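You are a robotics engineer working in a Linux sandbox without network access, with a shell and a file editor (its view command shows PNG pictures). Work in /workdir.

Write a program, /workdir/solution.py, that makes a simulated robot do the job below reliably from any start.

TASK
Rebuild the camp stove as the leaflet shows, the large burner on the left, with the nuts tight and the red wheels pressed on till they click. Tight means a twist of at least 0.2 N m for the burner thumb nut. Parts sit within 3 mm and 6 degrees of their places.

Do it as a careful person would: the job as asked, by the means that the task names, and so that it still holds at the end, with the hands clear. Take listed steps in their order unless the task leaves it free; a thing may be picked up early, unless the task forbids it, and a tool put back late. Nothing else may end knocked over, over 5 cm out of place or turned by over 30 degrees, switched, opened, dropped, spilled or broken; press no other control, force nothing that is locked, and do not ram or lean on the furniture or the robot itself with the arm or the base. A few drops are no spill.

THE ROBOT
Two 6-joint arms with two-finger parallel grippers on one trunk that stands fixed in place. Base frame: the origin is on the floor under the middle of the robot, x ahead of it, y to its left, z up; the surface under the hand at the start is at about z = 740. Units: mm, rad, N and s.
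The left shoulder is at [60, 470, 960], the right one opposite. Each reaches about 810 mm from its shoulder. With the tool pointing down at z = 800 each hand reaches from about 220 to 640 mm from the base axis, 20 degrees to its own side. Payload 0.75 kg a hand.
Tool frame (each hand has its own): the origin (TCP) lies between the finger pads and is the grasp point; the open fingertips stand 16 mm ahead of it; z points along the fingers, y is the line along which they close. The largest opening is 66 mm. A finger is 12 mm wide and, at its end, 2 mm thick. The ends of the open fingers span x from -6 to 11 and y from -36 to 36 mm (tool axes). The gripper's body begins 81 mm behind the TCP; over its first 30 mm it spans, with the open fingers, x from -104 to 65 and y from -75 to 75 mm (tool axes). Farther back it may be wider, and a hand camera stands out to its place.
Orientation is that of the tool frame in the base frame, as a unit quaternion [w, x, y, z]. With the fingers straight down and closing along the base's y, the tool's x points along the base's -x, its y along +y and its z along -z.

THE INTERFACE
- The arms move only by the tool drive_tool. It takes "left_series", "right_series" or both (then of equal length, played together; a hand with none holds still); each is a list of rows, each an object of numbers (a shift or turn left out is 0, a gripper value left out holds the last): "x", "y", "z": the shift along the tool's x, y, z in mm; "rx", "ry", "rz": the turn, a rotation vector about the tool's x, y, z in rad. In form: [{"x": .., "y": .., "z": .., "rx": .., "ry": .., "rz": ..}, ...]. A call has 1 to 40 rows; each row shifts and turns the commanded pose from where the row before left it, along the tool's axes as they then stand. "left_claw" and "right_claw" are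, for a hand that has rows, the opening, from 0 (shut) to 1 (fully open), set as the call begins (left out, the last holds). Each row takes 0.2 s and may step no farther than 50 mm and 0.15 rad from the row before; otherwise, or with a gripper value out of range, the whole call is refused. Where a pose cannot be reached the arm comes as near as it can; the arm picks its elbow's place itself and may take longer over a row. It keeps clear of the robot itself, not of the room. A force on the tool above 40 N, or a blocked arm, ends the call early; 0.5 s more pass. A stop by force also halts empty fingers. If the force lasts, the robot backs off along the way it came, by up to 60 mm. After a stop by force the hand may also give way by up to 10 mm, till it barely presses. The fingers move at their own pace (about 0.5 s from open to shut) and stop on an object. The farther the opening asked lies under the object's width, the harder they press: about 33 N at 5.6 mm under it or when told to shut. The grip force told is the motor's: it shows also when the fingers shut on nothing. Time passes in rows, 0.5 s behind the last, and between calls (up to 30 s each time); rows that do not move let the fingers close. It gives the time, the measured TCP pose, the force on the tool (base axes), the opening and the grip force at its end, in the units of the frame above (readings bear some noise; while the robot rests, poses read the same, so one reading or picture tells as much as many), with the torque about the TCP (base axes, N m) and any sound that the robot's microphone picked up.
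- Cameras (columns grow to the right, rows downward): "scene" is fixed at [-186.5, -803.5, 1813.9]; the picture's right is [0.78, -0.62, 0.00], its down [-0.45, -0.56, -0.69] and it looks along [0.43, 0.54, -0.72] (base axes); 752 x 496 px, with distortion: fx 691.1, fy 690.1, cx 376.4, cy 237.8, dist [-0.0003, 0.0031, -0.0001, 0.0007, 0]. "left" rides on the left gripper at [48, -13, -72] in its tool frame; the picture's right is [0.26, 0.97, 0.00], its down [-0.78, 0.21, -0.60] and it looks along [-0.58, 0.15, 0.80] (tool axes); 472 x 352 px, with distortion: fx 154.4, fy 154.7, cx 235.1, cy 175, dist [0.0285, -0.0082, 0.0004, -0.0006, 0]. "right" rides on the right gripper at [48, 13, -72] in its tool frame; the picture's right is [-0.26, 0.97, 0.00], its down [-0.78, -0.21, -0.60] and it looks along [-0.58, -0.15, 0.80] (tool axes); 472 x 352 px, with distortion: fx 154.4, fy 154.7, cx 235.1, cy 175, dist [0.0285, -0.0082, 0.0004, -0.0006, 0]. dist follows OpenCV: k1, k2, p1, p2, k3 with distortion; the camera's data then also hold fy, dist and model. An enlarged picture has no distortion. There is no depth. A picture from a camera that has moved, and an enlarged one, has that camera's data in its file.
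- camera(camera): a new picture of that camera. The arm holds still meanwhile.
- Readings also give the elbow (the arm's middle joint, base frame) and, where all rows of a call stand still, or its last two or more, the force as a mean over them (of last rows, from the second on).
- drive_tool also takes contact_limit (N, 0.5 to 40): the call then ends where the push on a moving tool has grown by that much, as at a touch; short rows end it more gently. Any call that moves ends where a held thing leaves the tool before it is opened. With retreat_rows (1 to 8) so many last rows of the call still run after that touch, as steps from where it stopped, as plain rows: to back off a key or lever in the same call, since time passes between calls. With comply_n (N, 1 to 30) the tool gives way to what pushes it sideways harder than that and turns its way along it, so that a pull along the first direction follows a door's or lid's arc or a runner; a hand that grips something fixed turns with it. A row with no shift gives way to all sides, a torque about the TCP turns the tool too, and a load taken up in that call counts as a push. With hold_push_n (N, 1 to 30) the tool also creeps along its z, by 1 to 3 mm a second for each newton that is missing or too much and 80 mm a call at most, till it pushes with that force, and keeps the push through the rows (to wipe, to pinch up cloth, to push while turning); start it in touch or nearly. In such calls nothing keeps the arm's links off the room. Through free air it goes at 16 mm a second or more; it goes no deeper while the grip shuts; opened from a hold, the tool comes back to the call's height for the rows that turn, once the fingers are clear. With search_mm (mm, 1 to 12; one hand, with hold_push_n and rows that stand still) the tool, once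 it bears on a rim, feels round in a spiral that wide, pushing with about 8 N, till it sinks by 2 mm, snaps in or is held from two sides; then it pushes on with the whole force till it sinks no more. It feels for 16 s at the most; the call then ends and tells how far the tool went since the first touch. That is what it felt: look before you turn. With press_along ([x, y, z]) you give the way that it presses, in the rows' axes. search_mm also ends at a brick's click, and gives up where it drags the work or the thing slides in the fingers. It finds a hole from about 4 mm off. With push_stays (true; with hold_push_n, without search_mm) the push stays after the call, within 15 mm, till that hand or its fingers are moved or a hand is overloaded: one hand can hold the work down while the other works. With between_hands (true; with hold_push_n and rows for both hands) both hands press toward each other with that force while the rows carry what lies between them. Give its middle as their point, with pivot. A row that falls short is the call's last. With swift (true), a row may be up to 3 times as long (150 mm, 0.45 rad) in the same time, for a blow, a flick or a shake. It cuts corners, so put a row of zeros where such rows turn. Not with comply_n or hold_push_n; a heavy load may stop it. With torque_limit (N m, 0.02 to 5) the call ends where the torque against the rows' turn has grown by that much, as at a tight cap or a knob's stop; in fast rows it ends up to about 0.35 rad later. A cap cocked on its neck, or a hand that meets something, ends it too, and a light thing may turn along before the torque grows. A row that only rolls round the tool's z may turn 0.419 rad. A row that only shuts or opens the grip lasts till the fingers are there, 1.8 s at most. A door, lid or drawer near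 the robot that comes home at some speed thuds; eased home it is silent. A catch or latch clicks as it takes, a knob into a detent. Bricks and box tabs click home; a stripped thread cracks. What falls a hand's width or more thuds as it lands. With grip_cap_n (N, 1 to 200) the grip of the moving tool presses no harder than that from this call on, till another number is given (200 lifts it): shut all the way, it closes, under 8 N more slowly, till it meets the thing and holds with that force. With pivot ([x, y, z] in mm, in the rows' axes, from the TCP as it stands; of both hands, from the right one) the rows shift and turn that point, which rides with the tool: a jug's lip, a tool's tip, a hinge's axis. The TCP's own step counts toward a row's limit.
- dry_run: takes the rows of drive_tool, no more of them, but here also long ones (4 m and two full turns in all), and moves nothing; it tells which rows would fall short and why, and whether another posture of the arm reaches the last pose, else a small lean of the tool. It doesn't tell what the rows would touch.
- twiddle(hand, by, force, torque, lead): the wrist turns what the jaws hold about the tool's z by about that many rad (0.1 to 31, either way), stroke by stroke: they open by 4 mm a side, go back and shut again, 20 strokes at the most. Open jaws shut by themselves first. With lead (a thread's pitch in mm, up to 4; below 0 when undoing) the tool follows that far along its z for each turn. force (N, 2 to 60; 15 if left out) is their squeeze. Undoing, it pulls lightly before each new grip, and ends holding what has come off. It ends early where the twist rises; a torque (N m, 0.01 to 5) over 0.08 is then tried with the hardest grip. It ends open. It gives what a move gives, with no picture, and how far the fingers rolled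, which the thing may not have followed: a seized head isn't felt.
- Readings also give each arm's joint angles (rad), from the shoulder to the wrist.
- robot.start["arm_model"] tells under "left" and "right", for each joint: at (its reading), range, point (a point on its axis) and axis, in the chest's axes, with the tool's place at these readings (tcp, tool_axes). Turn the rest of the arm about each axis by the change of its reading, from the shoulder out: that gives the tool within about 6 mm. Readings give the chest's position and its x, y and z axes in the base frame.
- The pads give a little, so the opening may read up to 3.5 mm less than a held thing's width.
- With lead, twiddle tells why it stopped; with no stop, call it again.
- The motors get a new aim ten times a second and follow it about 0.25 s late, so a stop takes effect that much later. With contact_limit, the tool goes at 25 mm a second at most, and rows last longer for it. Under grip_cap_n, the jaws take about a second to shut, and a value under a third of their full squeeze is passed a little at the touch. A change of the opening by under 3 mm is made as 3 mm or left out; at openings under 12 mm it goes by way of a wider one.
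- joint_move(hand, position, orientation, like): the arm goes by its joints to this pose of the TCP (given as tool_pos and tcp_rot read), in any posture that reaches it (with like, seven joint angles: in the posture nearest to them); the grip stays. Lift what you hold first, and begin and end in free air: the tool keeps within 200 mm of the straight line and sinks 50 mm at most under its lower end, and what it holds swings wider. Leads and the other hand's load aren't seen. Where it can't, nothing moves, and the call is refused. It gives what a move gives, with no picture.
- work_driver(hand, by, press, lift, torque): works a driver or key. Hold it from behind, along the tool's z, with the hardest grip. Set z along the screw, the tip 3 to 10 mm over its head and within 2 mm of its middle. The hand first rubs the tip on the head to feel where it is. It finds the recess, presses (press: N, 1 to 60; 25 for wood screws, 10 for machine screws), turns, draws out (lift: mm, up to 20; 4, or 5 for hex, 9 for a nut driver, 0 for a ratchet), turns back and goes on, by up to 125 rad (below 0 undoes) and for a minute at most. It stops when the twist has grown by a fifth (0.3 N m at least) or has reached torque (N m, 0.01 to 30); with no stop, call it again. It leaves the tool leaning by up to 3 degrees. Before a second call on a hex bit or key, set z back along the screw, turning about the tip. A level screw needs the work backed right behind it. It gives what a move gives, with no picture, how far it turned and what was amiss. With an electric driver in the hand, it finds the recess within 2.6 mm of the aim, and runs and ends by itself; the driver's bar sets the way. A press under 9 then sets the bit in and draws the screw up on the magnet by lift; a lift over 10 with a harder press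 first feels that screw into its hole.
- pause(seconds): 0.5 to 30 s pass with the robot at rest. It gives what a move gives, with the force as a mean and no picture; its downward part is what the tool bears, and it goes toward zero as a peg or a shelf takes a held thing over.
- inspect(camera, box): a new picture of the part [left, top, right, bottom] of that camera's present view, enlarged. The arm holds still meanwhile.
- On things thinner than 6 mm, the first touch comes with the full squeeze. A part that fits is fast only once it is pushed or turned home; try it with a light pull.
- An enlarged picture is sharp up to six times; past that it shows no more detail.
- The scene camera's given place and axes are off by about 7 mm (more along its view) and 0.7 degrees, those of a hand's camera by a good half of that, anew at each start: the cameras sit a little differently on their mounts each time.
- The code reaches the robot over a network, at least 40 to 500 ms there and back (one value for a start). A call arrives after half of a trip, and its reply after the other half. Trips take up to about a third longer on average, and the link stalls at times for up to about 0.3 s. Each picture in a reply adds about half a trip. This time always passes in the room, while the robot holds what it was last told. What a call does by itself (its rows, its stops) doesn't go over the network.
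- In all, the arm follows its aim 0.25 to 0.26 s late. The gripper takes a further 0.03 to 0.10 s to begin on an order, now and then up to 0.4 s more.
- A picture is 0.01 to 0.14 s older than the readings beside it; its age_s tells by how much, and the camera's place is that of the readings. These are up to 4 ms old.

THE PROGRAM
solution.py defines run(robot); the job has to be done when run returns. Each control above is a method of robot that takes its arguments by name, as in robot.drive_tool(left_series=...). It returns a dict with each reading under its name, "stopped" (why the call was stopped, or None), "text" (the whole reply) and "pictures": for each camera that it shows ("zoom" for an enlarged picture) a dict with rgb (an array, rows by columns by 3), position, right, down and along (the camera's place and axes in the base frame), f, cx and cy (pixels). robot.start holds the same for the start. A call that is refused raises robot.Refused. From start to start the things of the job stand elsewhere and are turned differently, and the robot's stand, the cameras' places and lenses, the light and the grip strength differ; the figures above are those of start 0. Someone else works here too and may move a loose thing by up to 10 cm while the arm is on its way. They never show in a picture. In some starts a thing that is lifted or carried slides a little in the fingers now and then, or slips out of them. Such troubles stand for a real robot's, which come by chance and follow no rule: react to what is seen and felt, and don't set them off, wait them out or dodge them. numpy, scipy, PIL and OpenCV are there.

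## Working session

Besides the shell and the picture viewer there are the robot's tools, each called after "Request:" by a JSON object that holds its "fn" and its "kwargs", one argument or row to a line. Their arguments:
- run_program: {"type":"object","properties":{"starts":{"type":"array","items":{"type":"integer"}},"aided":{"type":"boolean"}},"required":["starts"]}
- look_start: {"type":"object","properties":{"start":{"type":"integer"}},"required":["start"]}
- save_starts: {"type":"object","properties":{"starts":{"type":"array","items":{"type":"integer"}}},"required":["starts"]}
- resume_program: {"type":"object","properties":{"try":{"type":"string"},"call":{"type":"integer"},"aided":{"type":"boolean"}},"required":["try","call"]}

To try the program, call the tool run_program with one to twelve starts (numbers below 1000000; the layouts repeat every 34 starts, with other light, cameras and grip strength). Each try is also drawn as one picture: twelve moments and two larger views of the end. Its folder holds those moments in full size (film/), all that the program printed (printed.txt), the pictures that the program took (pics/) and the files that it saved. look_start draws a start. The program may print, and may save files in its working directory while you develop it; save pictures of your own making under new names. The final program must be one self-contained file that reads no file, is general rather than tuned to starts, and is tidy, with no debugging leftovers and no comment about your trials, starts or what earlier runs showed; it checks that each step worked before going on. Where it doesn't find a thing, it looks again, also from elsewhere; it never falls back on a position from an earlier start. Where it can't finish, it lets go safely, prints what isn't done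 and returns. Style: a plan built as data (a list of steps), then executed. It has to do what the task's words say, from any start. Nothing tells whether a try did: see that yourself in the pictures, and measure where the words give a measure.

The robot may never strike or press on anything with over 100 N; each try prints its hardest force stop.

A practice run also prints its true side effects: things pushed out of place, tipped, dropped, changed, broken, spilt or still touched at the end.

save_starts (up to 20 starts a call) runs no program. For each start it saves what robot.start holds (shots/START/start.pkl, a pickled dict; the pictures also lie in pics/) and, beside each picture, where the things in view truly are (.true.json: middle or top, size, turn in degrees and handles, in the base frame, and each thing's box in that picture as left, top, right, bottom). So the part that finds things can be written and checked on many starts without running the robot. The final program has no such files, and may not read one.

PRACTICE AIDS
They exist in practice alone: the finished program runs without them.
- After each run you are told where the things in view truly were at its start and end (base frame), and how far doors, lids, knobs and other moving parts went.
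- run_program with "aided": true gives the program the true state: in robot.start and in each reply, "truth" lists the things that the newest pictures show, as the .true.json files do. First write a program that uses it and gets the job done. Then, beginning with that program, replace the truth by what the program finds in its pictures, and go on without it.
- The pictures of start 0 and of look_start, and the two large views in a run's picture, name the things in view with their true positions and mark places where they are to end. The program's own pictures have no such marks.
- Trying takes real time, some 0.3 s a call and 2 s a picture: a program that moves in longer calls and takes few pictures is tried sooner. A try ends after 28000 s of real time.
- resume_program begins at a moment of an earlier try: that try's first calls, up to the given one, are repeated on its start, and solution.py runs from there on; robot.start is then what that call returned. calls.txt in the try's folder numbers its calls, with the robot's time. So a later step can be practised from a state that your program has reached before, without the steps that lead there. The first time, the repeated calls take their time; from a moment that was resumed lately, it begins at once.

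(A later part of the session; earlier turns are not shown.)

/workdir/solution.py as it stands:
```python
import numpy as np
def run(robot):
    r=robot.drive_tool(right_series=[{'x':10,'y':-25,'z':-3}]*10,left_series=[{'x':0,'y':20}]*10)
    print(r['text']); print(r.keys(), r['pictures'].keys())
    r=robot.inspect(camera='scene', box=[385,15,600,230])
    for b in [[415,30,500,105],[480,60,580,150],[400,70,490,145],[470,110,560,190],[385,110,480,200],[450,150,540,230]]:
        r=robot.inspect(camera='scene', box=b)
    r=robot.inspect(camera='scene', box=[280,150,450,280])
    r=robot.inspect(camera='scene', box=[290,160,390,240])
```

View /tmp/a.png

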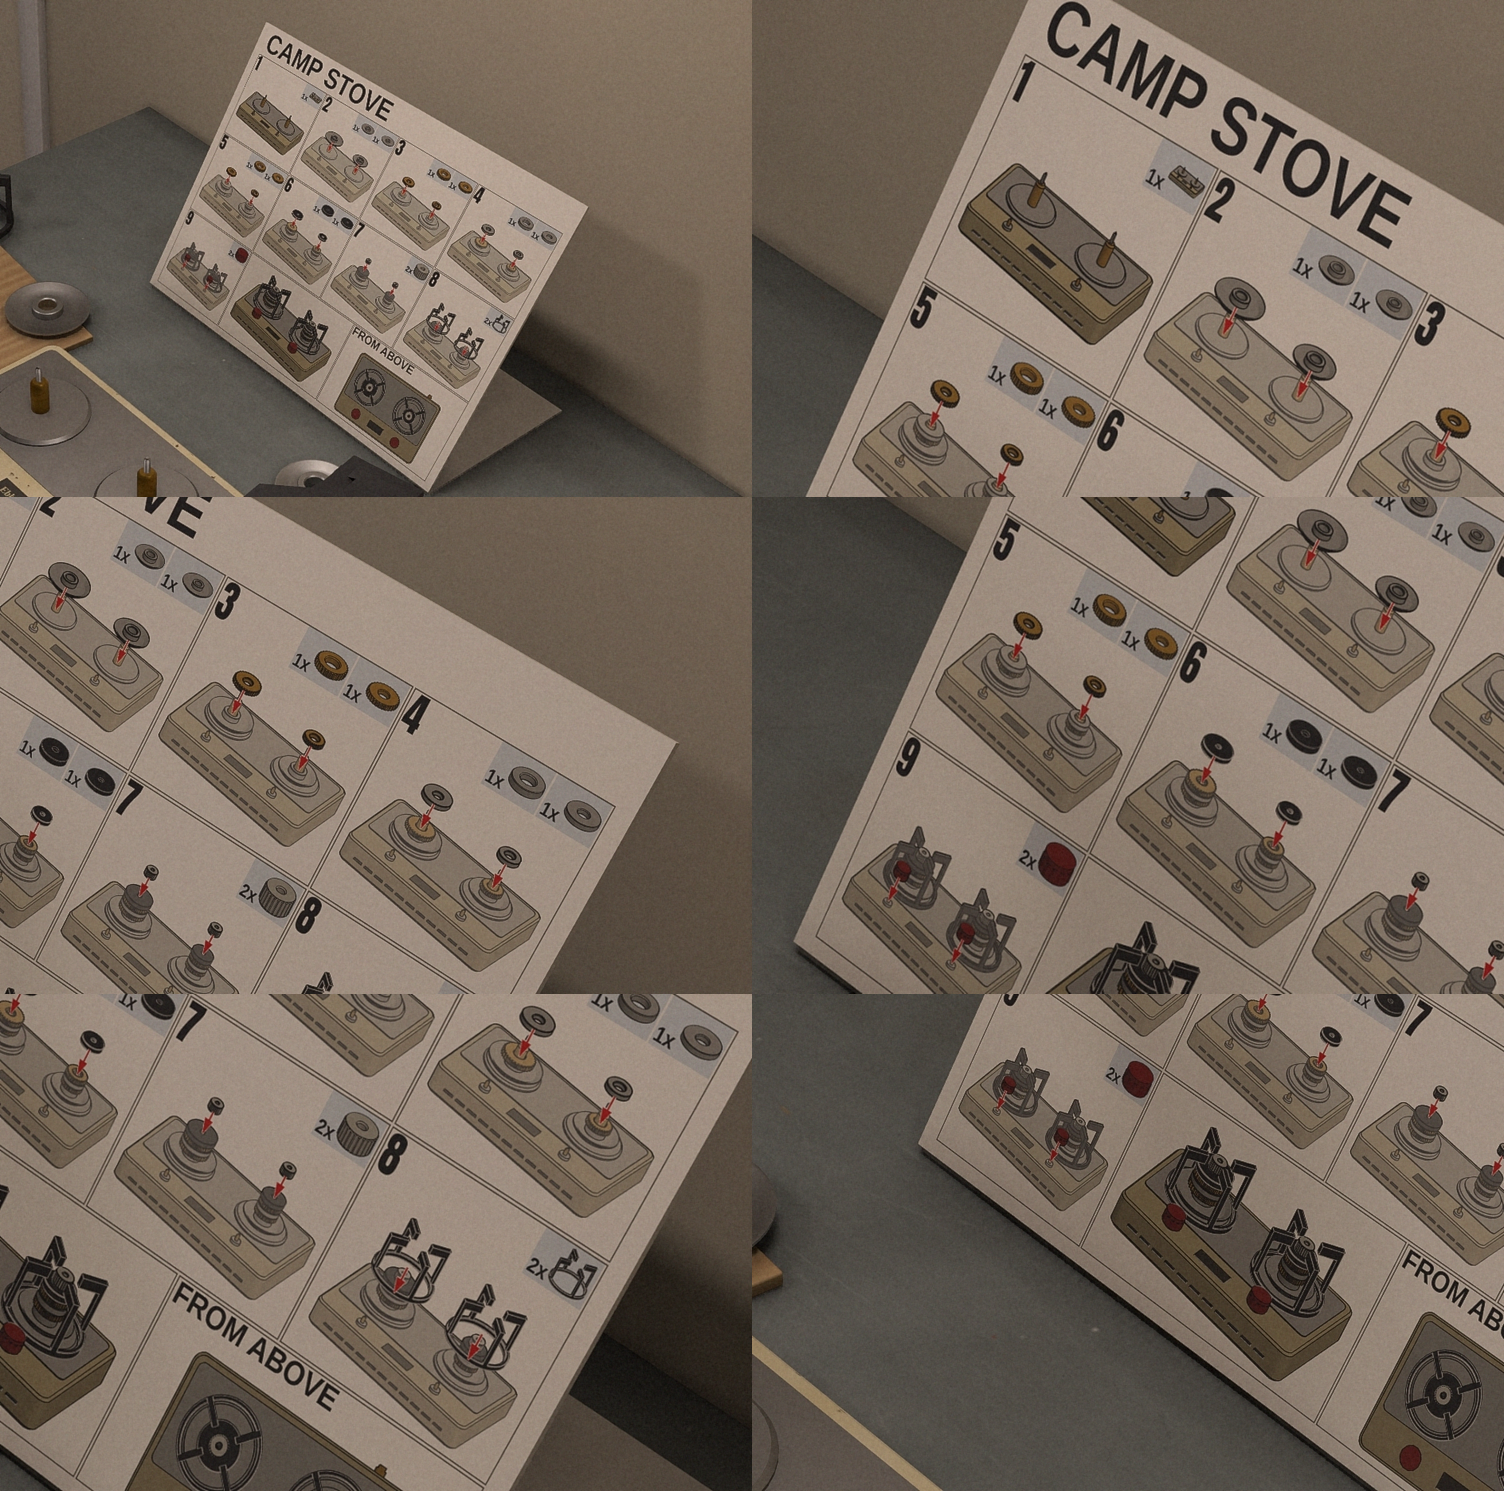

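View /tmp/b.png

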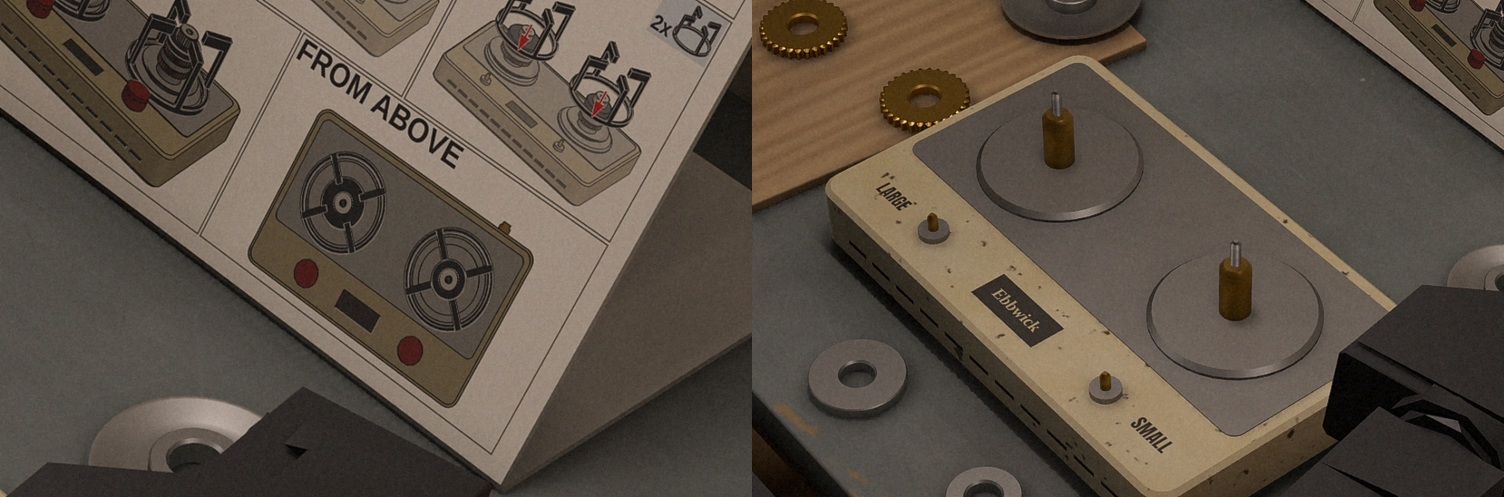

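```bash
cd /workdir; cat > tr.py <<'E'
import json,numpy as np
def truth(s):
    T={}
    for c in ['scene','left','right']:
        for t in json.load(open(f'/workdir/shots/{s}/pics/000_{c}.true.json'))['things']:
            T[(t['name'],tuple(t['centre']))]=t
    return list(T.values())
E
python3 - <<'E'
import pickle,numpy as np
from tr import *
for s in range(34):
    d=pickle.load(open(f'shots/{s}/start.pkl','rb'))
    T=truth(s)
    b=[t for t in T if t['name']=='stove body'][0]
    c=np.array(b['centre'][:2]);a=np.radians(b['yaw']);R=np.array([[np.cos(a),-np.sin(a)],[np.sin(a),np.cos(a)]])
    SL=np.array(d['arm_model']['left']['point'][1][:2]);SR=np.array(d['arm_model']['right']['point'][1][:2])
    f=lambda p:'%3d/%3d'%(np.linalg.norm(p-SL),np.linalg.norm(p-SR))
    o=[f(c+R@np.array(v)) for v in [(-78,20),(78,20),(-78,-72),(78,-72)]]
    m=[(int(min(np.linalg.norm(np.array(t['centre'][:2])-S) for S in (SL,SR)))) for t in T if t is not b]
    L=[int(np.linalg.norm(np.array(t['centre'][:2])-SL)) for t in T if 'large' in t['name']]
    S=[int(np.linalg.norm(np.array(t['centre'][:2])-SR)) for t in T if 'small' in t['name']]
    print(s,int(b['yaw']),*o,'|',min(m),max(m),'L',max(L),'S',max(S),d['chest position'],d['pictures']['scene']['position'].round(),round(d['pictures']['scene']['f']),round(d['pictures']['left']['f']))
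E
```

```text
0 -89 519/738 630/616 452/690 576/557 | 235 699 L 552 S 699 [-0.0, -0.2, 960.1] [-186. -804. 1814.] 691 154
1 180 770/571 686/452 699/628 606/523 | 253 613 L 613 S 482 [0.1, 0.0, 960.0] [ -214. -1562.  1777.] 691 154
2 -92 565/709 675/588 497/660 619/528 | 245 630 L 577 S 630 [0.0, 0.1, 960.0] [-501. -814. 2210.] 691 154
3 -90 595/673 713/561 533/620 662/495 | 252 572 L 554 S 517 [-0.2, -0.0, 960.2] [-281. -905. 2306.] 691 154
4 -90 669/599 795/501 614/538 750/426 | 272 596 L 596 S 546 [-0.1, 0.0, 959.9] [-150.  998. 2120.] 691 154
5 -90 638/711 750/606 572/652 694/535 | 300 641 L 587 S 592 [-0.1, -0.1, 960.0] [ -564. -1126.  1910.] 691 154
6 0 580/650 696/755 650/580 755/696 | 263 662 L 662 S 569 [-0.1, -0.1, 959.9] [ 247. -645. 1722.] 576 154
7 -90 595/673 713/561 533/620 662/495 | 269 696 L 550 S 696 [0.1, 0.2, 960.0] [ 146. -531. 1723.] 514 154
8 -90 600/744 706/632 530/689 648/566 | 268 608 L 608 S 573 [-0.0, -0.0, 960.1] [ 159. 1164. 1648.] 691 154
9 -90 595/673 713/561 533/620 662/495 | 272 643 L 582 S 643 [-0.0, -0.0, 960.1] [ 175. -872. 1498.] 614 154
10 171 744/721 617/627 699/791 563/707 | 248 647 L 587 S 613 [-0.1, -0.0, 960.1] [ 150. -860. 1433.] 647 154
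11 -90 600/744 706/632 530/689 648/566 | 262 724 L 534 S 724 [-0.0, 0.0, 959.9] [-100. -837. 1857.] 691 154
12 -90 615/615 741/506 560/560 696/437 | 235 703 L 800 S 631 [-0.2, -0.1, 960.0] [ 210. -850. 1481.] 590 154
13 -90 669/599 795/501 614/538 750/426 | 262 638 L 638 S 537 [-0.1, -0.1, 960.0] [ -18.  676. 1958.] 609 154
14 175 766/721 647/614 715/785 586/689 | 296 731 L 731 S 557 [0.0, 0.1, 960.0] [ 309. -865. 1413.] 549 154
15 179 771/545 690/428 699/603 608/501 | 256 603 L 603 S 560 [0.1, 0.2, 959.9] [ 1.000e+00 -8.570e+02  1.449e+03] 691 154
16 -90 666/670 783/571 603/608 731/497 | 279 624 L 624 S 611 [0.0, 0.0, 959.8] [ 147.  788. 1888.] 600 154
17 -90 631/635 754/530 573/578 706/459 | 278 581 L 581 S 453 [-0.1, 0.1, 959.8] [ 360.  755. 1571.] 476 154
18 -90 561/713 673/595 495/662 620/533 | 215 669 L 532 S 669 [0.1, 0.0, 960.2] [  38.  788. 1404.] 516 154
19 -90 666/670 783/571 603/608 731/497 | 295 690 L 690 S 567 [0.1, -0.1, 959.9] [ -96.  572. 2013.] 635 154
20 -90 632/706 744/600 566/648 689/530 | 283 627 L 597 S 627 [0.0, -0.1, 960.0] [ -34. -651. 2033.] 691 154
21 -90 666/670 783/571 603/608 731/497 | 321 693 L 610 S 693 [-0.1, 0.0, 960.0] [ -33. 1064. 2138.] 691 154
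22 -7 552/626 674/711 618/546 729/642 | 322 658 L 626 S 658 [-0.0, -0.1, 959.9] [ 186. -851. 1438.] 580 154
23 -90 595/673 713/561 533/620 662/495 | 221 684 L 684 S 648 [-0.0, 0.1, 960.1] [ -130. -1056.  2258.] 691 154
24 -90 702/706 814/613 636/641 758/536 | 362 713 L 655 S 641 [-0.1, -0.0, 959.8] [ 236.  646. 1513.] 463 154
25 179 709/808 583/704 664/875 528/780 | 341 701 L 674 S 701 [0.2, -0.1, 959.9] [ 294. -506. 1698.] 485 154
26 -8 541/573 655/651 613/490 716/579 | 215 681 L 681 S 489 [-0.1, -0.1, 959.9] [-604. 1018. 1916.] 691 154
27 -90 702/636 823/544 643/570 774/466 | 346 615 L 615 S 551 [0.0, -0.0, 960.0] [ 164. -857. 1583.] 650 154
28 -90 595/673 713/561 533/620 662/495 | 268 705 L 705 S 654 [-0.1, -0.1, 959.9] [ 155. -802. 1448.] 553 154
29 0 594/608 703/715 668/538 766/657 | 220 580 L 541 S 580 [-0.1, -0.1, 960.0] [ -84.  512. 1592.] 496 154
30 -5 714/496 816/614 790/434 883/564 | 292 720 L 720 S 538 [-0.0, -0.1, 960.1] [ 111. -941. 1428.] 612 154
31 -165 722/707 649/570 647/751 565/624 | 273 660 L 660 S 629 [-0.0, 0.1, 959.9] [ 270. -617. 1741.] 549 154
32 -90 595/673 713/561 533/620 662/495 | 247 690 L 542 S 690 [0.1, 0.1, 959.9] [ -244. -1176.  2016.] 691 154
33 176 693/640 588/545 634/710 517/625 | 236 594 L 594 S 547 [-0.1, -0.1, 959.9] [-669.  966. 2047.] 691 154
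```

```bash
cd /workdir; python3 - <<'E'
from tr import *
import cv2
W=np.full((5*250,7*270,3),255,np.uint8)
for s in range(34):
    ox,oy=(s%7)*270,(s//7)*250
    k=0.2
    P=lambda p:(int(ox+135-p[1]*k),int(oy+200-p[0]*k))
    cv2.rectangle(W,(ox,oy),(ox+270,oy+250),(0,0,0),1)
    cv2.putText(W,str(s),(ox+5,oy+20),0,0.6,(0,0,0),1)
    for sy in (470,-470):
        cv2.circle(W,P((60,sy)),3,(0,0,0),-1)
        pts=np.array([P((60+600*np.cos(a),sy+600*np.sin(a))) for a in np.linspace(0,-np.sign(sy)*1.57,30)])
        cv2.polylines(W,[pts],False,(200,200,200))
    for t in truth(s):
        c=np.array(t['centre'][:2]);n=t['name']
        if n=='stove body':
            a=np.radians(t['yaw']);R=np.array([[np.cos(a),-np.sin(a)],[np.sin(a),np.cos(a)]])
            cv2.polylines(W,[np.array([P(c+R@np.array(v)) for v in [(-160,-103),(160,-103),(160,103),(-160,103)]])],True,(0,120,120))
            cv2.circle(W,P(c+R@np.array((-78,20))),4,(255,0,0),-1);cv2.circle(W,P(c+R@np.array((78,20))),3,(0,160,0),-1)
            for v in [(-78,-72),(78,-72)]: cv2.circle(W,P(c+R@np.array(v)),2,(0,0,255),-1)
        else:
            col=(255,0,0) if 'large' in n else (0,160,0) if 'small' in n else (0,0,255) if 'wheel' in n else (0,0,0)
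            cv2.circle(W,P(c),int(t['size'][0]/2*k),col,1)
cv2.imwrite('/tmp/a.png',W)
E
```

```text
(no output)
```

View /tmp/a.png

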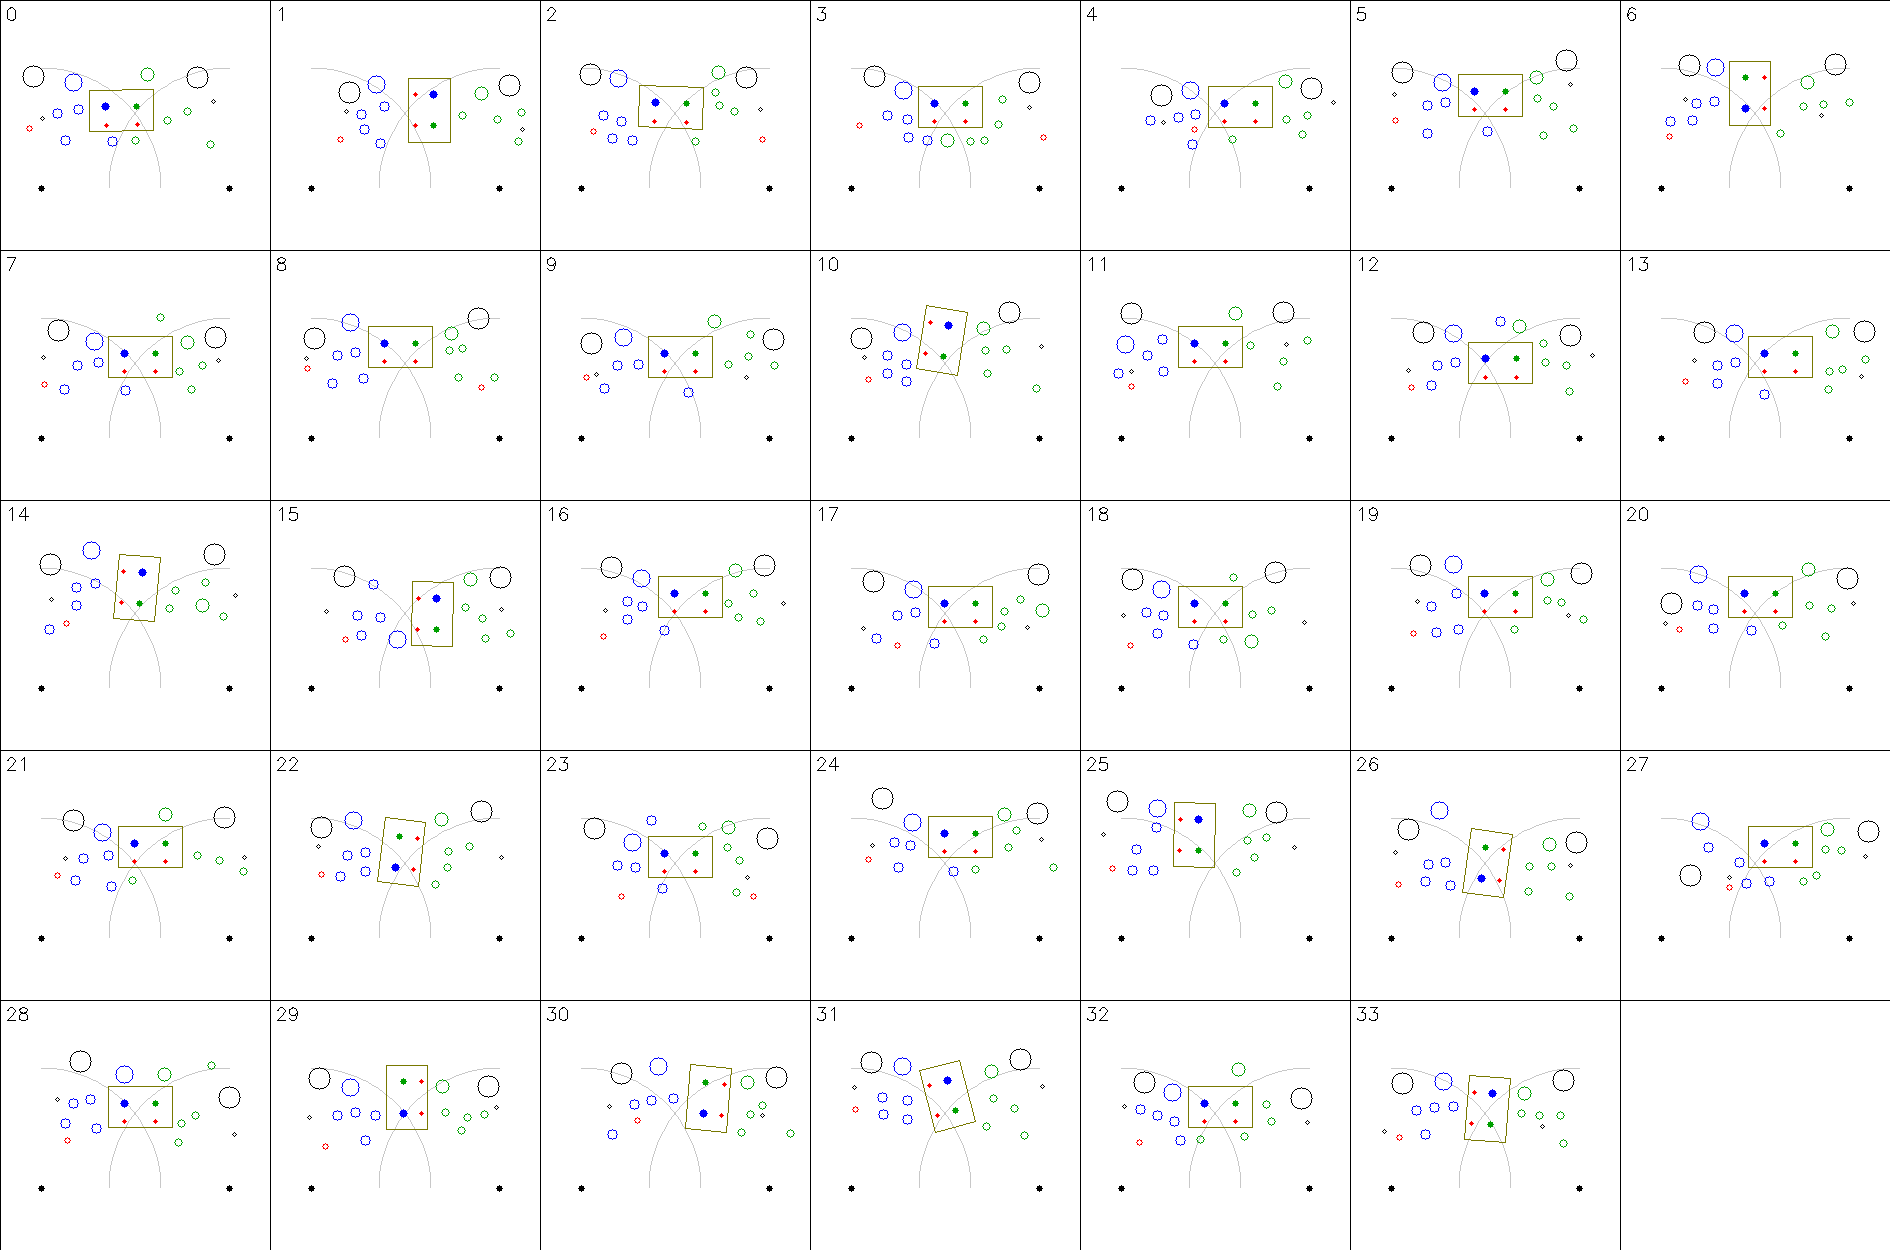

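```bash
cd /workdir; cat > lib0.py <<'E'
import numpy as np, pickle, cv2
from scipy.spatial.transform import Rotation as Rot
def qmat(q): return Rot.from_quat([q[1],q[2],q[3],q[0]]).as_matrix()
def rv(R): return Rot.from_matrix(R).as_rotvec()
def ex(v): return Rot.from_rotvec(v).as_matrix()
DOWN=np.diag([-1.,1,-1])
def orient(az,tilt): return ex([0,0,az])@ex([0,-tilt,0])@DOWN
LOG=[]
class Arm:
    def __init__(s,robot,side):
        s.r=robot;s.side=side;s.read(robot.start);s.pc=s.p.copy();s.Rc=s.R.copy()
    def read(s,r):
        s.last=r;s.p=np.array(r[s.side+'_tool_pos']);s.R=qmat(r[s.side+'_tcp_rot']);s.q=np.array(r[s.side+'_joint angles']);s.f=np.array(r[s.side+'_wrist_force']);s.w=r[s.side+'_width']
    def rows(s,p,R,step=30,ang=0.12):
        d=np.array(p)-s.pc;w=rv(s.Rc.T@R)
        n=max(1,int(np.ceil(max(np.linalg.norm(d)/step,np.linalg.norm(w)/ang))))
        out=[]
        for i in range(n):
            t=s.Rc.T@d/n
            out.append(dict(zip(['x','y','z','rx','ry','rz'],map(float,[*t,*(w/n)]))))
            s.Rc=s.Rc@ex(w/n)
        s.pc=np.array(p,float)
        return out
    def drive(s,rows,claw=None,**k):
        if claw is not None:k[s.side+'_claw']=claw
        for i in range(0,len(rows),40):
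            r=s.r.drive_tool(**{s.side+'_series':rows[i:i+40]},**k)
        s.read(r)
        if r['stopped']:print('STOP',r['stopped'])
        LOG.append(('move',s.side,s.pc.copy(),s.Rc.copy(),{k:v for k,v in r.items() if k!='pictures'}))
        return r
    def go(s,p,R=None,step=30,claw=None,**k):
        return s.drive(s.rows(p,s.Rc if R is None else R,step),claw,**k)
    def pic(s,box=None,tag=''):
        r=s.r.camera(camera=s.side) if box is None else s.r.inspect(camera=s.side,box=[int(b) for b in box])
        s.read(r) if s.side+'_tool_pos' in r else None
        pic=list(r['pictures'].values())[0]
        LOG.append(('pic',s.side,tag,pic,s.p.copy(),s.R.copy(),s.q.copy(),s.w,r.get('truth')))
        return pic
    def show(s,t=''):
        print(t,'err',(s.p-s.pc).round(1),np.degrees(rv(s.R@s.Rc.T)).round(2),'f',s.f,'q',s.q)
def save(): pickle.dump(LOG,open('log.pkl','wb'))
E
cat > exp.py <<'E'
import time
def run(robot):
    t0=time.time()
    L=Arm(robot,'left');R=Arm(robot,'right')
    R.go([300,-420,1000])
    az=np.arctan2(146-470,468-60)
    L.go([468,146,940],orient(az,0));L.show('above')
    for i in range(3):
        L.drive([{}]);L.show('still')
    for d in [1]*8+[-1]*12:
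        L.go(L.pc+[d,0,0]);L.show('x%d'%d)
    for d in [1]*8+[-1]*12:
        L.go(L.pc+[0,0,d]);L.show('z%d'%d)
    print(time.time()-t0)
    for p,a,t in [([468,146,900],az,0),([468,146,870],az,0),([420,186,870],az,0),([468,146,900],az+1,0),([468,146,900],az-1,0),([468,146,900],az,0.5),([468,-10,900],az-0.2,0.5),([468,-10,870],az-0.2,0.5),([400,60,960],0,0)]:
        L.go(p,orient(a,t));L.show('view');L.pic()
        L.pic([120,60,356,236])
    print(time.time()-t0)
    for c in [[588,309,754],[455,283,752],[296,349,751],[407,461,754],[359,530,753],[295,115,744]]:
        a=np.arctan2(c[1]-470,c[0]-60)
        L.go([c[0],c[1],880],orient(a,0))
        L.go([c[0],c[1],800],orient(a,0));L.show('part');L.pic([150,90,330,224])
        L.go([c[0],c[1],880],orient(a,0))
    L.go([560,507,900],orient(0,0.3));L.pic();L.pic([120,60,356,236])
    L.drive([{}]*3,claw=0.5);L.pic()
    L.drive([{}]*3,claw=0);L.pic()
    print(time.time()-t0)
    save()
E
cat lib0.py exp.py > solution.py
```

```text
(no output)
```

Request:
{"fn": "run_program", "kwargs": {
  "starts": [0],
  "aided": true
}}

```text
start 0: the program ran to its end; ended at 108 s after 103 calls; force stops 0; side effects: none; picture: runs/005_start0/film.png
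truly, at the start (base frame, mm): stove body middle [448.0, 68.0, 792.0], turned -89.0 degrees; large burner dish middle [588.0, 309.0, 754.0], turned -85.0 degrees; large ribbed ring middle [455.0, 283.0, 752.0], turned 72.0 degrees; large plain ring middle [295.0, 115.0, 744.0], turned 5.0 degrees; large ribbed ring middle [435.0, 390.0, 752.0], turned -95.0 degrees; large burner plate middle [296.0, 349.0, 751.0], turned -150.0 degrees; pan support middle [617.0, 507.0, 778.0], turned 84.0 degrees; small burner dish middle [629.0, -63.0, 746.0], turned 120.0 degrees; small ribbed ring middle [397.0, -161.0, 752.0], turned -149.0 degrees; small plain ring middle [298.0, -2.0, 744.0], turned 169.0 degrees; small ribbed ring middle [445.0, -262.0, 752.0], turned 88.0 degrees; small burner plate middle [277.0, -378.0, 744.0], turned -149.0 degrees; pan support middle [615.0, -314.0, 779.0], turned 153.0 degrees; burner thumb nut middle [407.0, 461.0, 754.0], turned -52.0 degrees; gas control wheel middle [359.0, 530.0, 753.0], turned 15.0 degrees; burner thumb nut middle [491.0, -390.0, 746.0], turned -100.0 degrees
truly, at the end (base frame, mm): stove body middle [448.0, 68.0, 792.0], turned -89.0 degrees; large burner dish middle [588.0, 309.0, 754.0], turned -85.0 degrees; large ribbed ring middle [455.0, 283.0, 752.0], turned 72.0 degrees; large plain ring middle [295.0, 115.0, 744.0], turned 5.0 degrees; large ribbed ring middle [435.0, 390.0, 752.0], turned -95.0 degrees; large burner plate middle [296.0, 349.0, 751.0], turned -150.0 degrees; pan support middle [617.0, 507.0, 778.0], turned 84.0 degrees; small burner dish middle [629.0, -63.0, 746.0], turned 120.0 degrees; small ribbed ring middle [397.0, -161.0, 752.0], turned -149.0 degrees; small plain ring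 middle [298.0, -2.0, 744.0], turned 169.0 degrees; small ribbed ring middle [445.0, -262.0, 752.0], turned 88.0 degrees; small burner plate middle [277.0, -378.0, 744.0], turned -149.0 degrees; pan support middle [615.0, -314.0, 779.0], turned 153.0 degrees; burner thumb nut middle [407.0, 461.0, 754.0], turned -52.0 degrees; gas control wheel middle [359.0, 530.0, 753.0], turned 15.0 degrees; burner thumb nut middle [491.0, -390.0, 746.0], turned -100.0 degrees
4   0.7 -10. ] [ 0.85  1.04 -0.23] f [ 8.7 -6.8  0.1] q [ 0.674  0.632  0.     1.061  0.     1.475 -0.002]
z-1 err [  0.7   0.7 -10. ] [ 0.85  1.04 -0.23] f [10.  -8.9  2.5] q [ 0.674  0.63   0.     1.065  0.     1.47  -0.002]
z-1 err [ 0.6  0.6 -9.7] [ 0.85  1.04 -0.23] f [ 5.9 -4.3  0.1] q [ 0.674  0.63   0.     1.068  0.     1.468 -0.002]
z-1 err [ 0.9  0.3 -8.6] [ 0.81  0.93 -0.23] f [ 8.3 -7.4  2.1] q [ 0.674  0.63   0.     1.068  0.     1.464 -0.002]
z-1 err [ 0.5  0.5 -8.7] [ 0.81  0.93 -0.23] f [ 9.9 -8.4  1.9] q [ 0.674  0.63   0.     1.072  0.     1.461 -0.002]
z-1 err [ 0.5  0.6 -8.6] [ 0.66  0.86 -0.23] f [ 9.3 -8.7  2.8] q [ 0.674  0.63   0.     1.077  0.     1.456 -0.002]
13.331003427505493
view err [ 0.6 -2.3  6.1] [-0.26 -0.39 -0.19] f [ 1.7 -2.8  3.7] q [ 0.674  0.641  0.     1.129  0.     1.363 -0.002]
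view err [ 1.4 -2.7  7. ] [-0.26 -0.39 -0.19] f [ 1.5 -1.   3.2] q [ 0.674  0.672  0.     1.173  0.     1.29  -0.002]
view err [  0.2  -1.4 -10.4] [ 0.89  1.15 -0.23] f [ 9.  -6.2 -1.3] q [ 0.67   0.503  0.     1.534  0.     1.133 -0.007]
view err [0.  1.2 2.6] [-0.08 -0.24 -0.2 ] f [-10.9   8.2  -1.3] q [0.668 0.637 0.    1.147 0.    1.353 0.993]
view err [0.1 0.7 2.5] [-0.16  0.01  0.32] f [-5.   4.6 -0.3] q [ 0.67   0.642  0.     1.138  0.002  1.361 -0.997]
view err [ -0.2   1.5 -12.7] [ 0.88  1.27 -0.01] f [10.1 -6.9 -2. ] q [ 0.668  0.389  0.     1.703  0.005  0.578 -0.007]
view err [-0.2  3.9  0.5] [ 0.02 -0.2   0.26] f [-8.5 10.6 -0.8] q [ 0.864  0.707  0.     1.114 -0.003  0.82  -0.002]
view err [ 2.4 -0.1  5.6] [-0.25 -0.59  0.14] f [ 1.8 -2.2  2.8] q [ 0.864  0.749  0.     1.124 -0.002  0.761 -0.007]
view err [ -0.8  -0.1 -19.4] [ 1.95  1.03 -0.46] f [-1.9  1.2 -4.7] q [ 0.883  0.705  0.     0.897 -0.007  1.578  0.874]
25.902902364730835
part err [ 3.  -2.7  6. ] [-0.62 -0.26  0.16] f [ 4.1 -1.1  2.8] q [0.297 0.89  0.    1.011 0.009 1.236 0.   ]
part err [3.8 0.8 7.4] [-0.41 -0.26  0.26] f [ 2.2 -1.8  3.1] q [ 0.435  0.522  0.     1.705  0.007  0.908 -0.009]
part err [ 2.7 -2.7  6.1] [-0.55 -0.81  0.43] f [ 2.9 -0.4  4.6] q [0.476 0.115 0.    2.414 0.003 0.599 0.007]
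part err [ 1.5 -2.6  6.4] [-0.58 -0.57 -0.35] f [ 1.3 -0.3  4. ] q [ 0.028  0.302  0.     2.107  0.016  0.724 -0.016]
part err [ 2.5 -2.2  5.7] [-0.52 -0.51 -0.1 ] f [2.1 0.8 3.5] q [-0.195  0.209  0.     2.265  0.016  0.661 -0.014]
part err [ 4.5 -2.6  5.8] [-0.47 -0.4   0.03] f [ 0.6 -2.4  2.4] q [ 0.981  0.499  0.     1.756 -0.003  0.876 -0.002]
40.09457540512085
```

```bash
cd /workdir; ls runs/*/ | tail -12
```

```text
pics
printed.txt
solution.py

runs/005_start0/:
calls.txt
film
film.png
log.pkl
pics
printed.txt
solution.py
```

```bash
cd /workdir; head -46 runs/005_start0/printed.txt | cut -c1-125; ls runs/005_start0/pics | grep png | tr '\n' ' '; python3 - <<'E'
import pickle,cv2,numpy as np
L=pickle.load(open('runs/005_start0/log.pkl','rb'))
P=[l for l in L if l[0]=='pic']
def sheet(ims,cols,out):
    h,w=352,472
    W=np.zeros((h*((len(ims)+cols-1)//cols),w*cols,3),np.uint8)
    for k,i in enumerate(ims): W[(k//cols)*h:(k//cols)*h+i.shape[0],(k%cols)*w:(k%cols)*w+i.shape[1]]=i[:h,:w]
    cv2.imwrite(out,W[:,:,::-1])
sheet([P[i][3]['rgb'] for i in [0,1,2,3,6,10,11,12,16]],3,'/tmp/a.png')
sheet([p[3]['rgb'] for p in P[18:]],3,'/tmp/b.png')
E
```

```text
above err [-2.8  0.6  3.2] [0.04 0.11 0.39] f [-10.2   8.4  -3.5] q [0.674 0.607 0.    1.063 0.    1.475 0.007]
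still err [-2.1 -0.2  3.3] [-0.04 -0.11  0.39] f [-10.7   8.3  -2.4] q [0.674 0.609 0.    1.058 0.    1.475 0.007]
still err [-2.  -0.2  3.3] [-0.04 -0.11 -0.19] f [-9.9  7.  -2.2] q [0.674 0.611 0.    1.056 0.    1.475 0.   ]
still err [-1.8 -0.3  3.4] [-0.04 -0.11 -0.19] f [-8.3  6.4 -2.1] q [0.674 0.611 0.    1.056 0.    1.475 0.   ]
x1 err [-2.4  0.1  3.2] [-0.04 -0.11 -0.19] f [-11.2   8.8  -3.5] q [ 0.672  0.611  0.     1.054  0.     1.475 -0.003]
x1 err [-1.8 -0.3  2.6] [-0.04 -0.11 -0.19] f [-12.4   9.1  -3.1] q [ 0.672  0.618  0.     1.045  0.     1.477 -0.003]
x1 err [-1.3 -0.9  3.2] [-0.18 -0.18 -0.19] f [-12.    8.4  -2.9] q [ 0.67   0.623  0.     1.033  0.     1.482 -0.005]
x1 err [-1.6 -0.9  2.6] [-0.18 -0.18 -0.19] f [-12.7   9.8  -2.9] q [ 0.67   0.627  0.     1.031  0.     1.482 -0.005]
x1 err [-1.2 -0.4  2.4] [-0.18 -0.18 -0.19] f [-11.8   9.7  -3.5] q [ 0.667  0.628  0.     1.026  0.     1.484 -0.009]
x1 err [-1.9 -0.3  3.1] [-0.18 -0.18 -0.19] f [-12.1   8.7  -2.7] q [ 0.667  0.63   0.     1.023  0.     1.487 -0.009]
x1 err [-1.9 -0.6  2.9] [-0.18 -0.18 -0.19] f [-12.    9.1  -2.9] q [ 0.667  0.635  0.     1.014  0.     1.491 -0.01 ]
x1 err [-2.3 -0.6  2.2] [-0.04 -0.11 -0.19] f [-11.7   9.3  -2.5] q [ 0.665  0.637  0.     1.012  0.     1.491 -0.01 ]
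x-1 err [-0.6 -0.8  2.7] [-0.18 -0.18 -0.19] f [-6.8  5.3 -0.5] q [ 0.665  0.639  0.     1.007  0.     1.492 -0.012]
x-1 err [ 0.5 -0.8  2.6] [-0.18 -0.18 -0.19] f [-0.1 -1.3  1.9] q [ 0.665  0.639  0.     1.007  0.     1.492 -0.012]
x-1 err [ 1.4 -0.7  2.4] [-0.18 -0.18 -0.19] f [0.3 0.4 0.9] q [ 0.665  0.639  0.     1.007  0.     1.492 -0.012]
x-1 err [1.2 0.4 0.1] [ 0.18  0.18 -0.23] f [ 5.9 -4.5  3.5] q [ 0.665  0.641  0.     1.016  0.     1.492 -0.012]
x-1 err [ 1.8  0.5 -0.9] [ 0.22  0.29 -0.23] f [ 6.9 -4.9  1.8] q [ 0.665  0.641  0.     1.019  0.     1.491 -0.012]
x-1 err [ 1.1  0.9 -4.9] [ 0.44  0.57 -0.23] f [ 8.4 -6.3  2.8] q [ 0.665  0.641  0.     1.031  0.     1.484 -0.01 ]
x-1 err [ 1.1  0.8 -5.7] [ 0.59  0.64 -0.23] f [ 9.1 -6.3  2.7] q [ 0.667  0.641  0.     1.035  0.     1.484 -0.009]
x-1 err [ 1.   0.6 -6.9] [ 0.63  0.75 -0.23] f [ 9.2 -6.8  1.7] q [ 0.668  0.639  0.     1.04   0.     1.482 -0.007]
x-1 err [ 0.8  1.  -8.8] [ 0.85  1.04 -0.23] f [11.2 -8.6  2.2] q [ 0.67   0.639  0.     1.047  0.     1.478 -0.005]
x-1 err [  0.6   1.  -10.8] [ 0.89  1.15 -0.23] f [10.9 -8.7  1.7] q [ 0.672  0.639  0.     1.054  0.     1.477 -0.003]
x-1 err [  1.4   1.  -10.8] [ 0.89  1.15 -0.23] f [11.1 -7.6  1.6] q [ 0.672  0.639  0.     1.054  0.     1.475 -0.003]
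x-1 err [  2.1   1.1 -12. ] [ 0.89  1.15 -0.23] f [11.8 -8.6  1.3] q [ 0.672  0.639  0.     1.059  0.     1.471 -0.003]
z1 err [  2.    1.1 -13.1] [ 0.89  1.15 -0.23] f [10.6 -9.5  0.9] q [ 0.672  0.637  0.     1.059  0.     1.471 -0.003]
z1 err [  1.8   1.1 -14. ] [ 0.89  1.15 -0.23] f [ 9.2 -7.6  0.9] q [ 0.672  0.637  0.     1.061  0.     1.471 -0.003]
z1 err [  1.3   0.8 -15. ] [ 0.89  1.15 -0.19] f [ 5.9 -5.2 -1.8] q [ 0.674  0.637  0.     1.061  0.     1.471 -0.002]
z1 err [  1.    1.  -15.7] [ 1.03  1.22 -0.19] f [ 4.1 -3.2 -3.5] q [ 0.674  0.637  0.     1.061  0.     1.473 -0.002]
z1 err [  0.7   1.2 -16.4] [ 1.07  1.33 -0.19] f [ 3.7 -2.5 -3.1] q [ 0.674  0.635  0.     1.061  0.     1.477 -0.002]
z1 err [  0.2   1.8 -16.7] [ 1.25  1.51 -0.23] f [ 0.4  0.1 -4.7] q [ 0.674  0.635  0.     1.061  0.     1.48  -0.002]
z1 err [  0.2   1.7 -17.2] [ 1.25  1.51 -0.23] f [ 2.7 -2.3 -3.9] q [ 0.674  0.635  0.     1.059  0.     1.48  -0.002]
z1 err [ -0.6   2.  -17.8] [ 1.25  1.51 -0.23] f [-0.4 -0.4 -5.1] q [ 0.674  0.634  0.     1.059  0.     1.485 -0.002]
z-1 err [ -0.5   1.8 -16.3] [ 1.25  1.51 -0.23] f [ 0.   0.1 -3.9] q [ 0.674  0.634  0.     1.058  0.     1.485 -0.002]
z-1 err [ -0.4   1.4 -14.9] [ 1.15  1.54 -0.23] f [ 1.1  1.  -3.9] q [ 0.674  0.634  0.     1.058  0.     1.485 -0.002]
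z-1 err [ -0.4   1.3 -13.6] [ 1.15  1.54 -0.23] f [ 9.2 -5.9 -0.6] q [ 0.674  0.634  0.     1.058  0.     1.485 -0.002]
z-1 err [  0.3   0.8 -12.5] [ 1.03  1.22 -0.23] f [12.  -9.3  1.2] q [ 0.674  0.632  0.     1.058  0.     1.48  -0.002]
z-1 err [  0.2   0.9 -12. ] [ 1.03  1.22 -0.23] f [12.5 -8.7  1.1] q [ 0.674  0.632  0.     1.061  0.     1.478 -0.002]
z-1 err [  0.1   1.  -11.1] [ 1.03  1.22 -0.23] f [ 6.7 -5.4  1. ] q [ 0.674  0.632  0.     1.061  0.     1.477 -0.002]
z-1 err [  0.4   0.7 -10. ] [ 0.85  1.04 -0.23] f [ 8.7 -6.8  0.1] q [ 0.674  0.632  0.     1.061  0.     1.475 -0.002]
z-1 err [  0.7   0.7 -10. ] [ 0.85  1.04 -0.23] f [10.  -8.9  2.5] q [ 0.674  0.63   0.     1.065  0.     1.47  -0.002]
z-1 err [ 0.6  0.6 -9.7] [ 0.85  1.04 -0.23] f [ 5.9 -4.3  0.1] q [ 0.674  0.63   0.     1.068  0.     1.468 -0.002]
z-1 err [ 0.9  0.3 -8.6] [ 0.81  0.93 -0.23] f [ 8.3 -7.4  2.1] q [ 0.674  0.63   0.     1.068  0.     1.464 -0.002]
z-1 err [ 0.5  0.5 -8.7] [ 0.81  0.93 -0.23] f [ 9.9 -8.4  1.9] q [ 0.674  0.63   0.     1.072  0.     1.461 -0.002]
z-1 err [ 0.5  0.6 -8.6] [ 0.66  0.86 -0.23] f [ 9.3 -8.7  2.8] q [ 0.674  0.63   0.     1.077  0.     1.456 -0.002]
13.331003427505493
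view err [ 0.6 -2.3  6.1] [-0.26 -0.39 -0.19] f [ 1.7 -2.8  3.7] q [ 0.674  0.641  0.     1.129  0.     1.363 -0.002]
000_left.png 000_right.png 000_scene.png 055_left.png 056_zoom.png 058_left.png 059_zoom.png 061_left.png 062_zoom.png 065_left.png 066_zoom.png 069_left.png 070_zoom.png 072_left.png 073_zoom.png 076_left.png 077_zoom.png 079_left.png 080_zoom.png 082_left.png 084_zoom.png 087_zoom.png 092_zoom.png 097_zoom.png 102_zoom.png 106_zoom.png 111_zoom.png 116_left.png 117_zoom.png 119_left.png 121_left.png 
```

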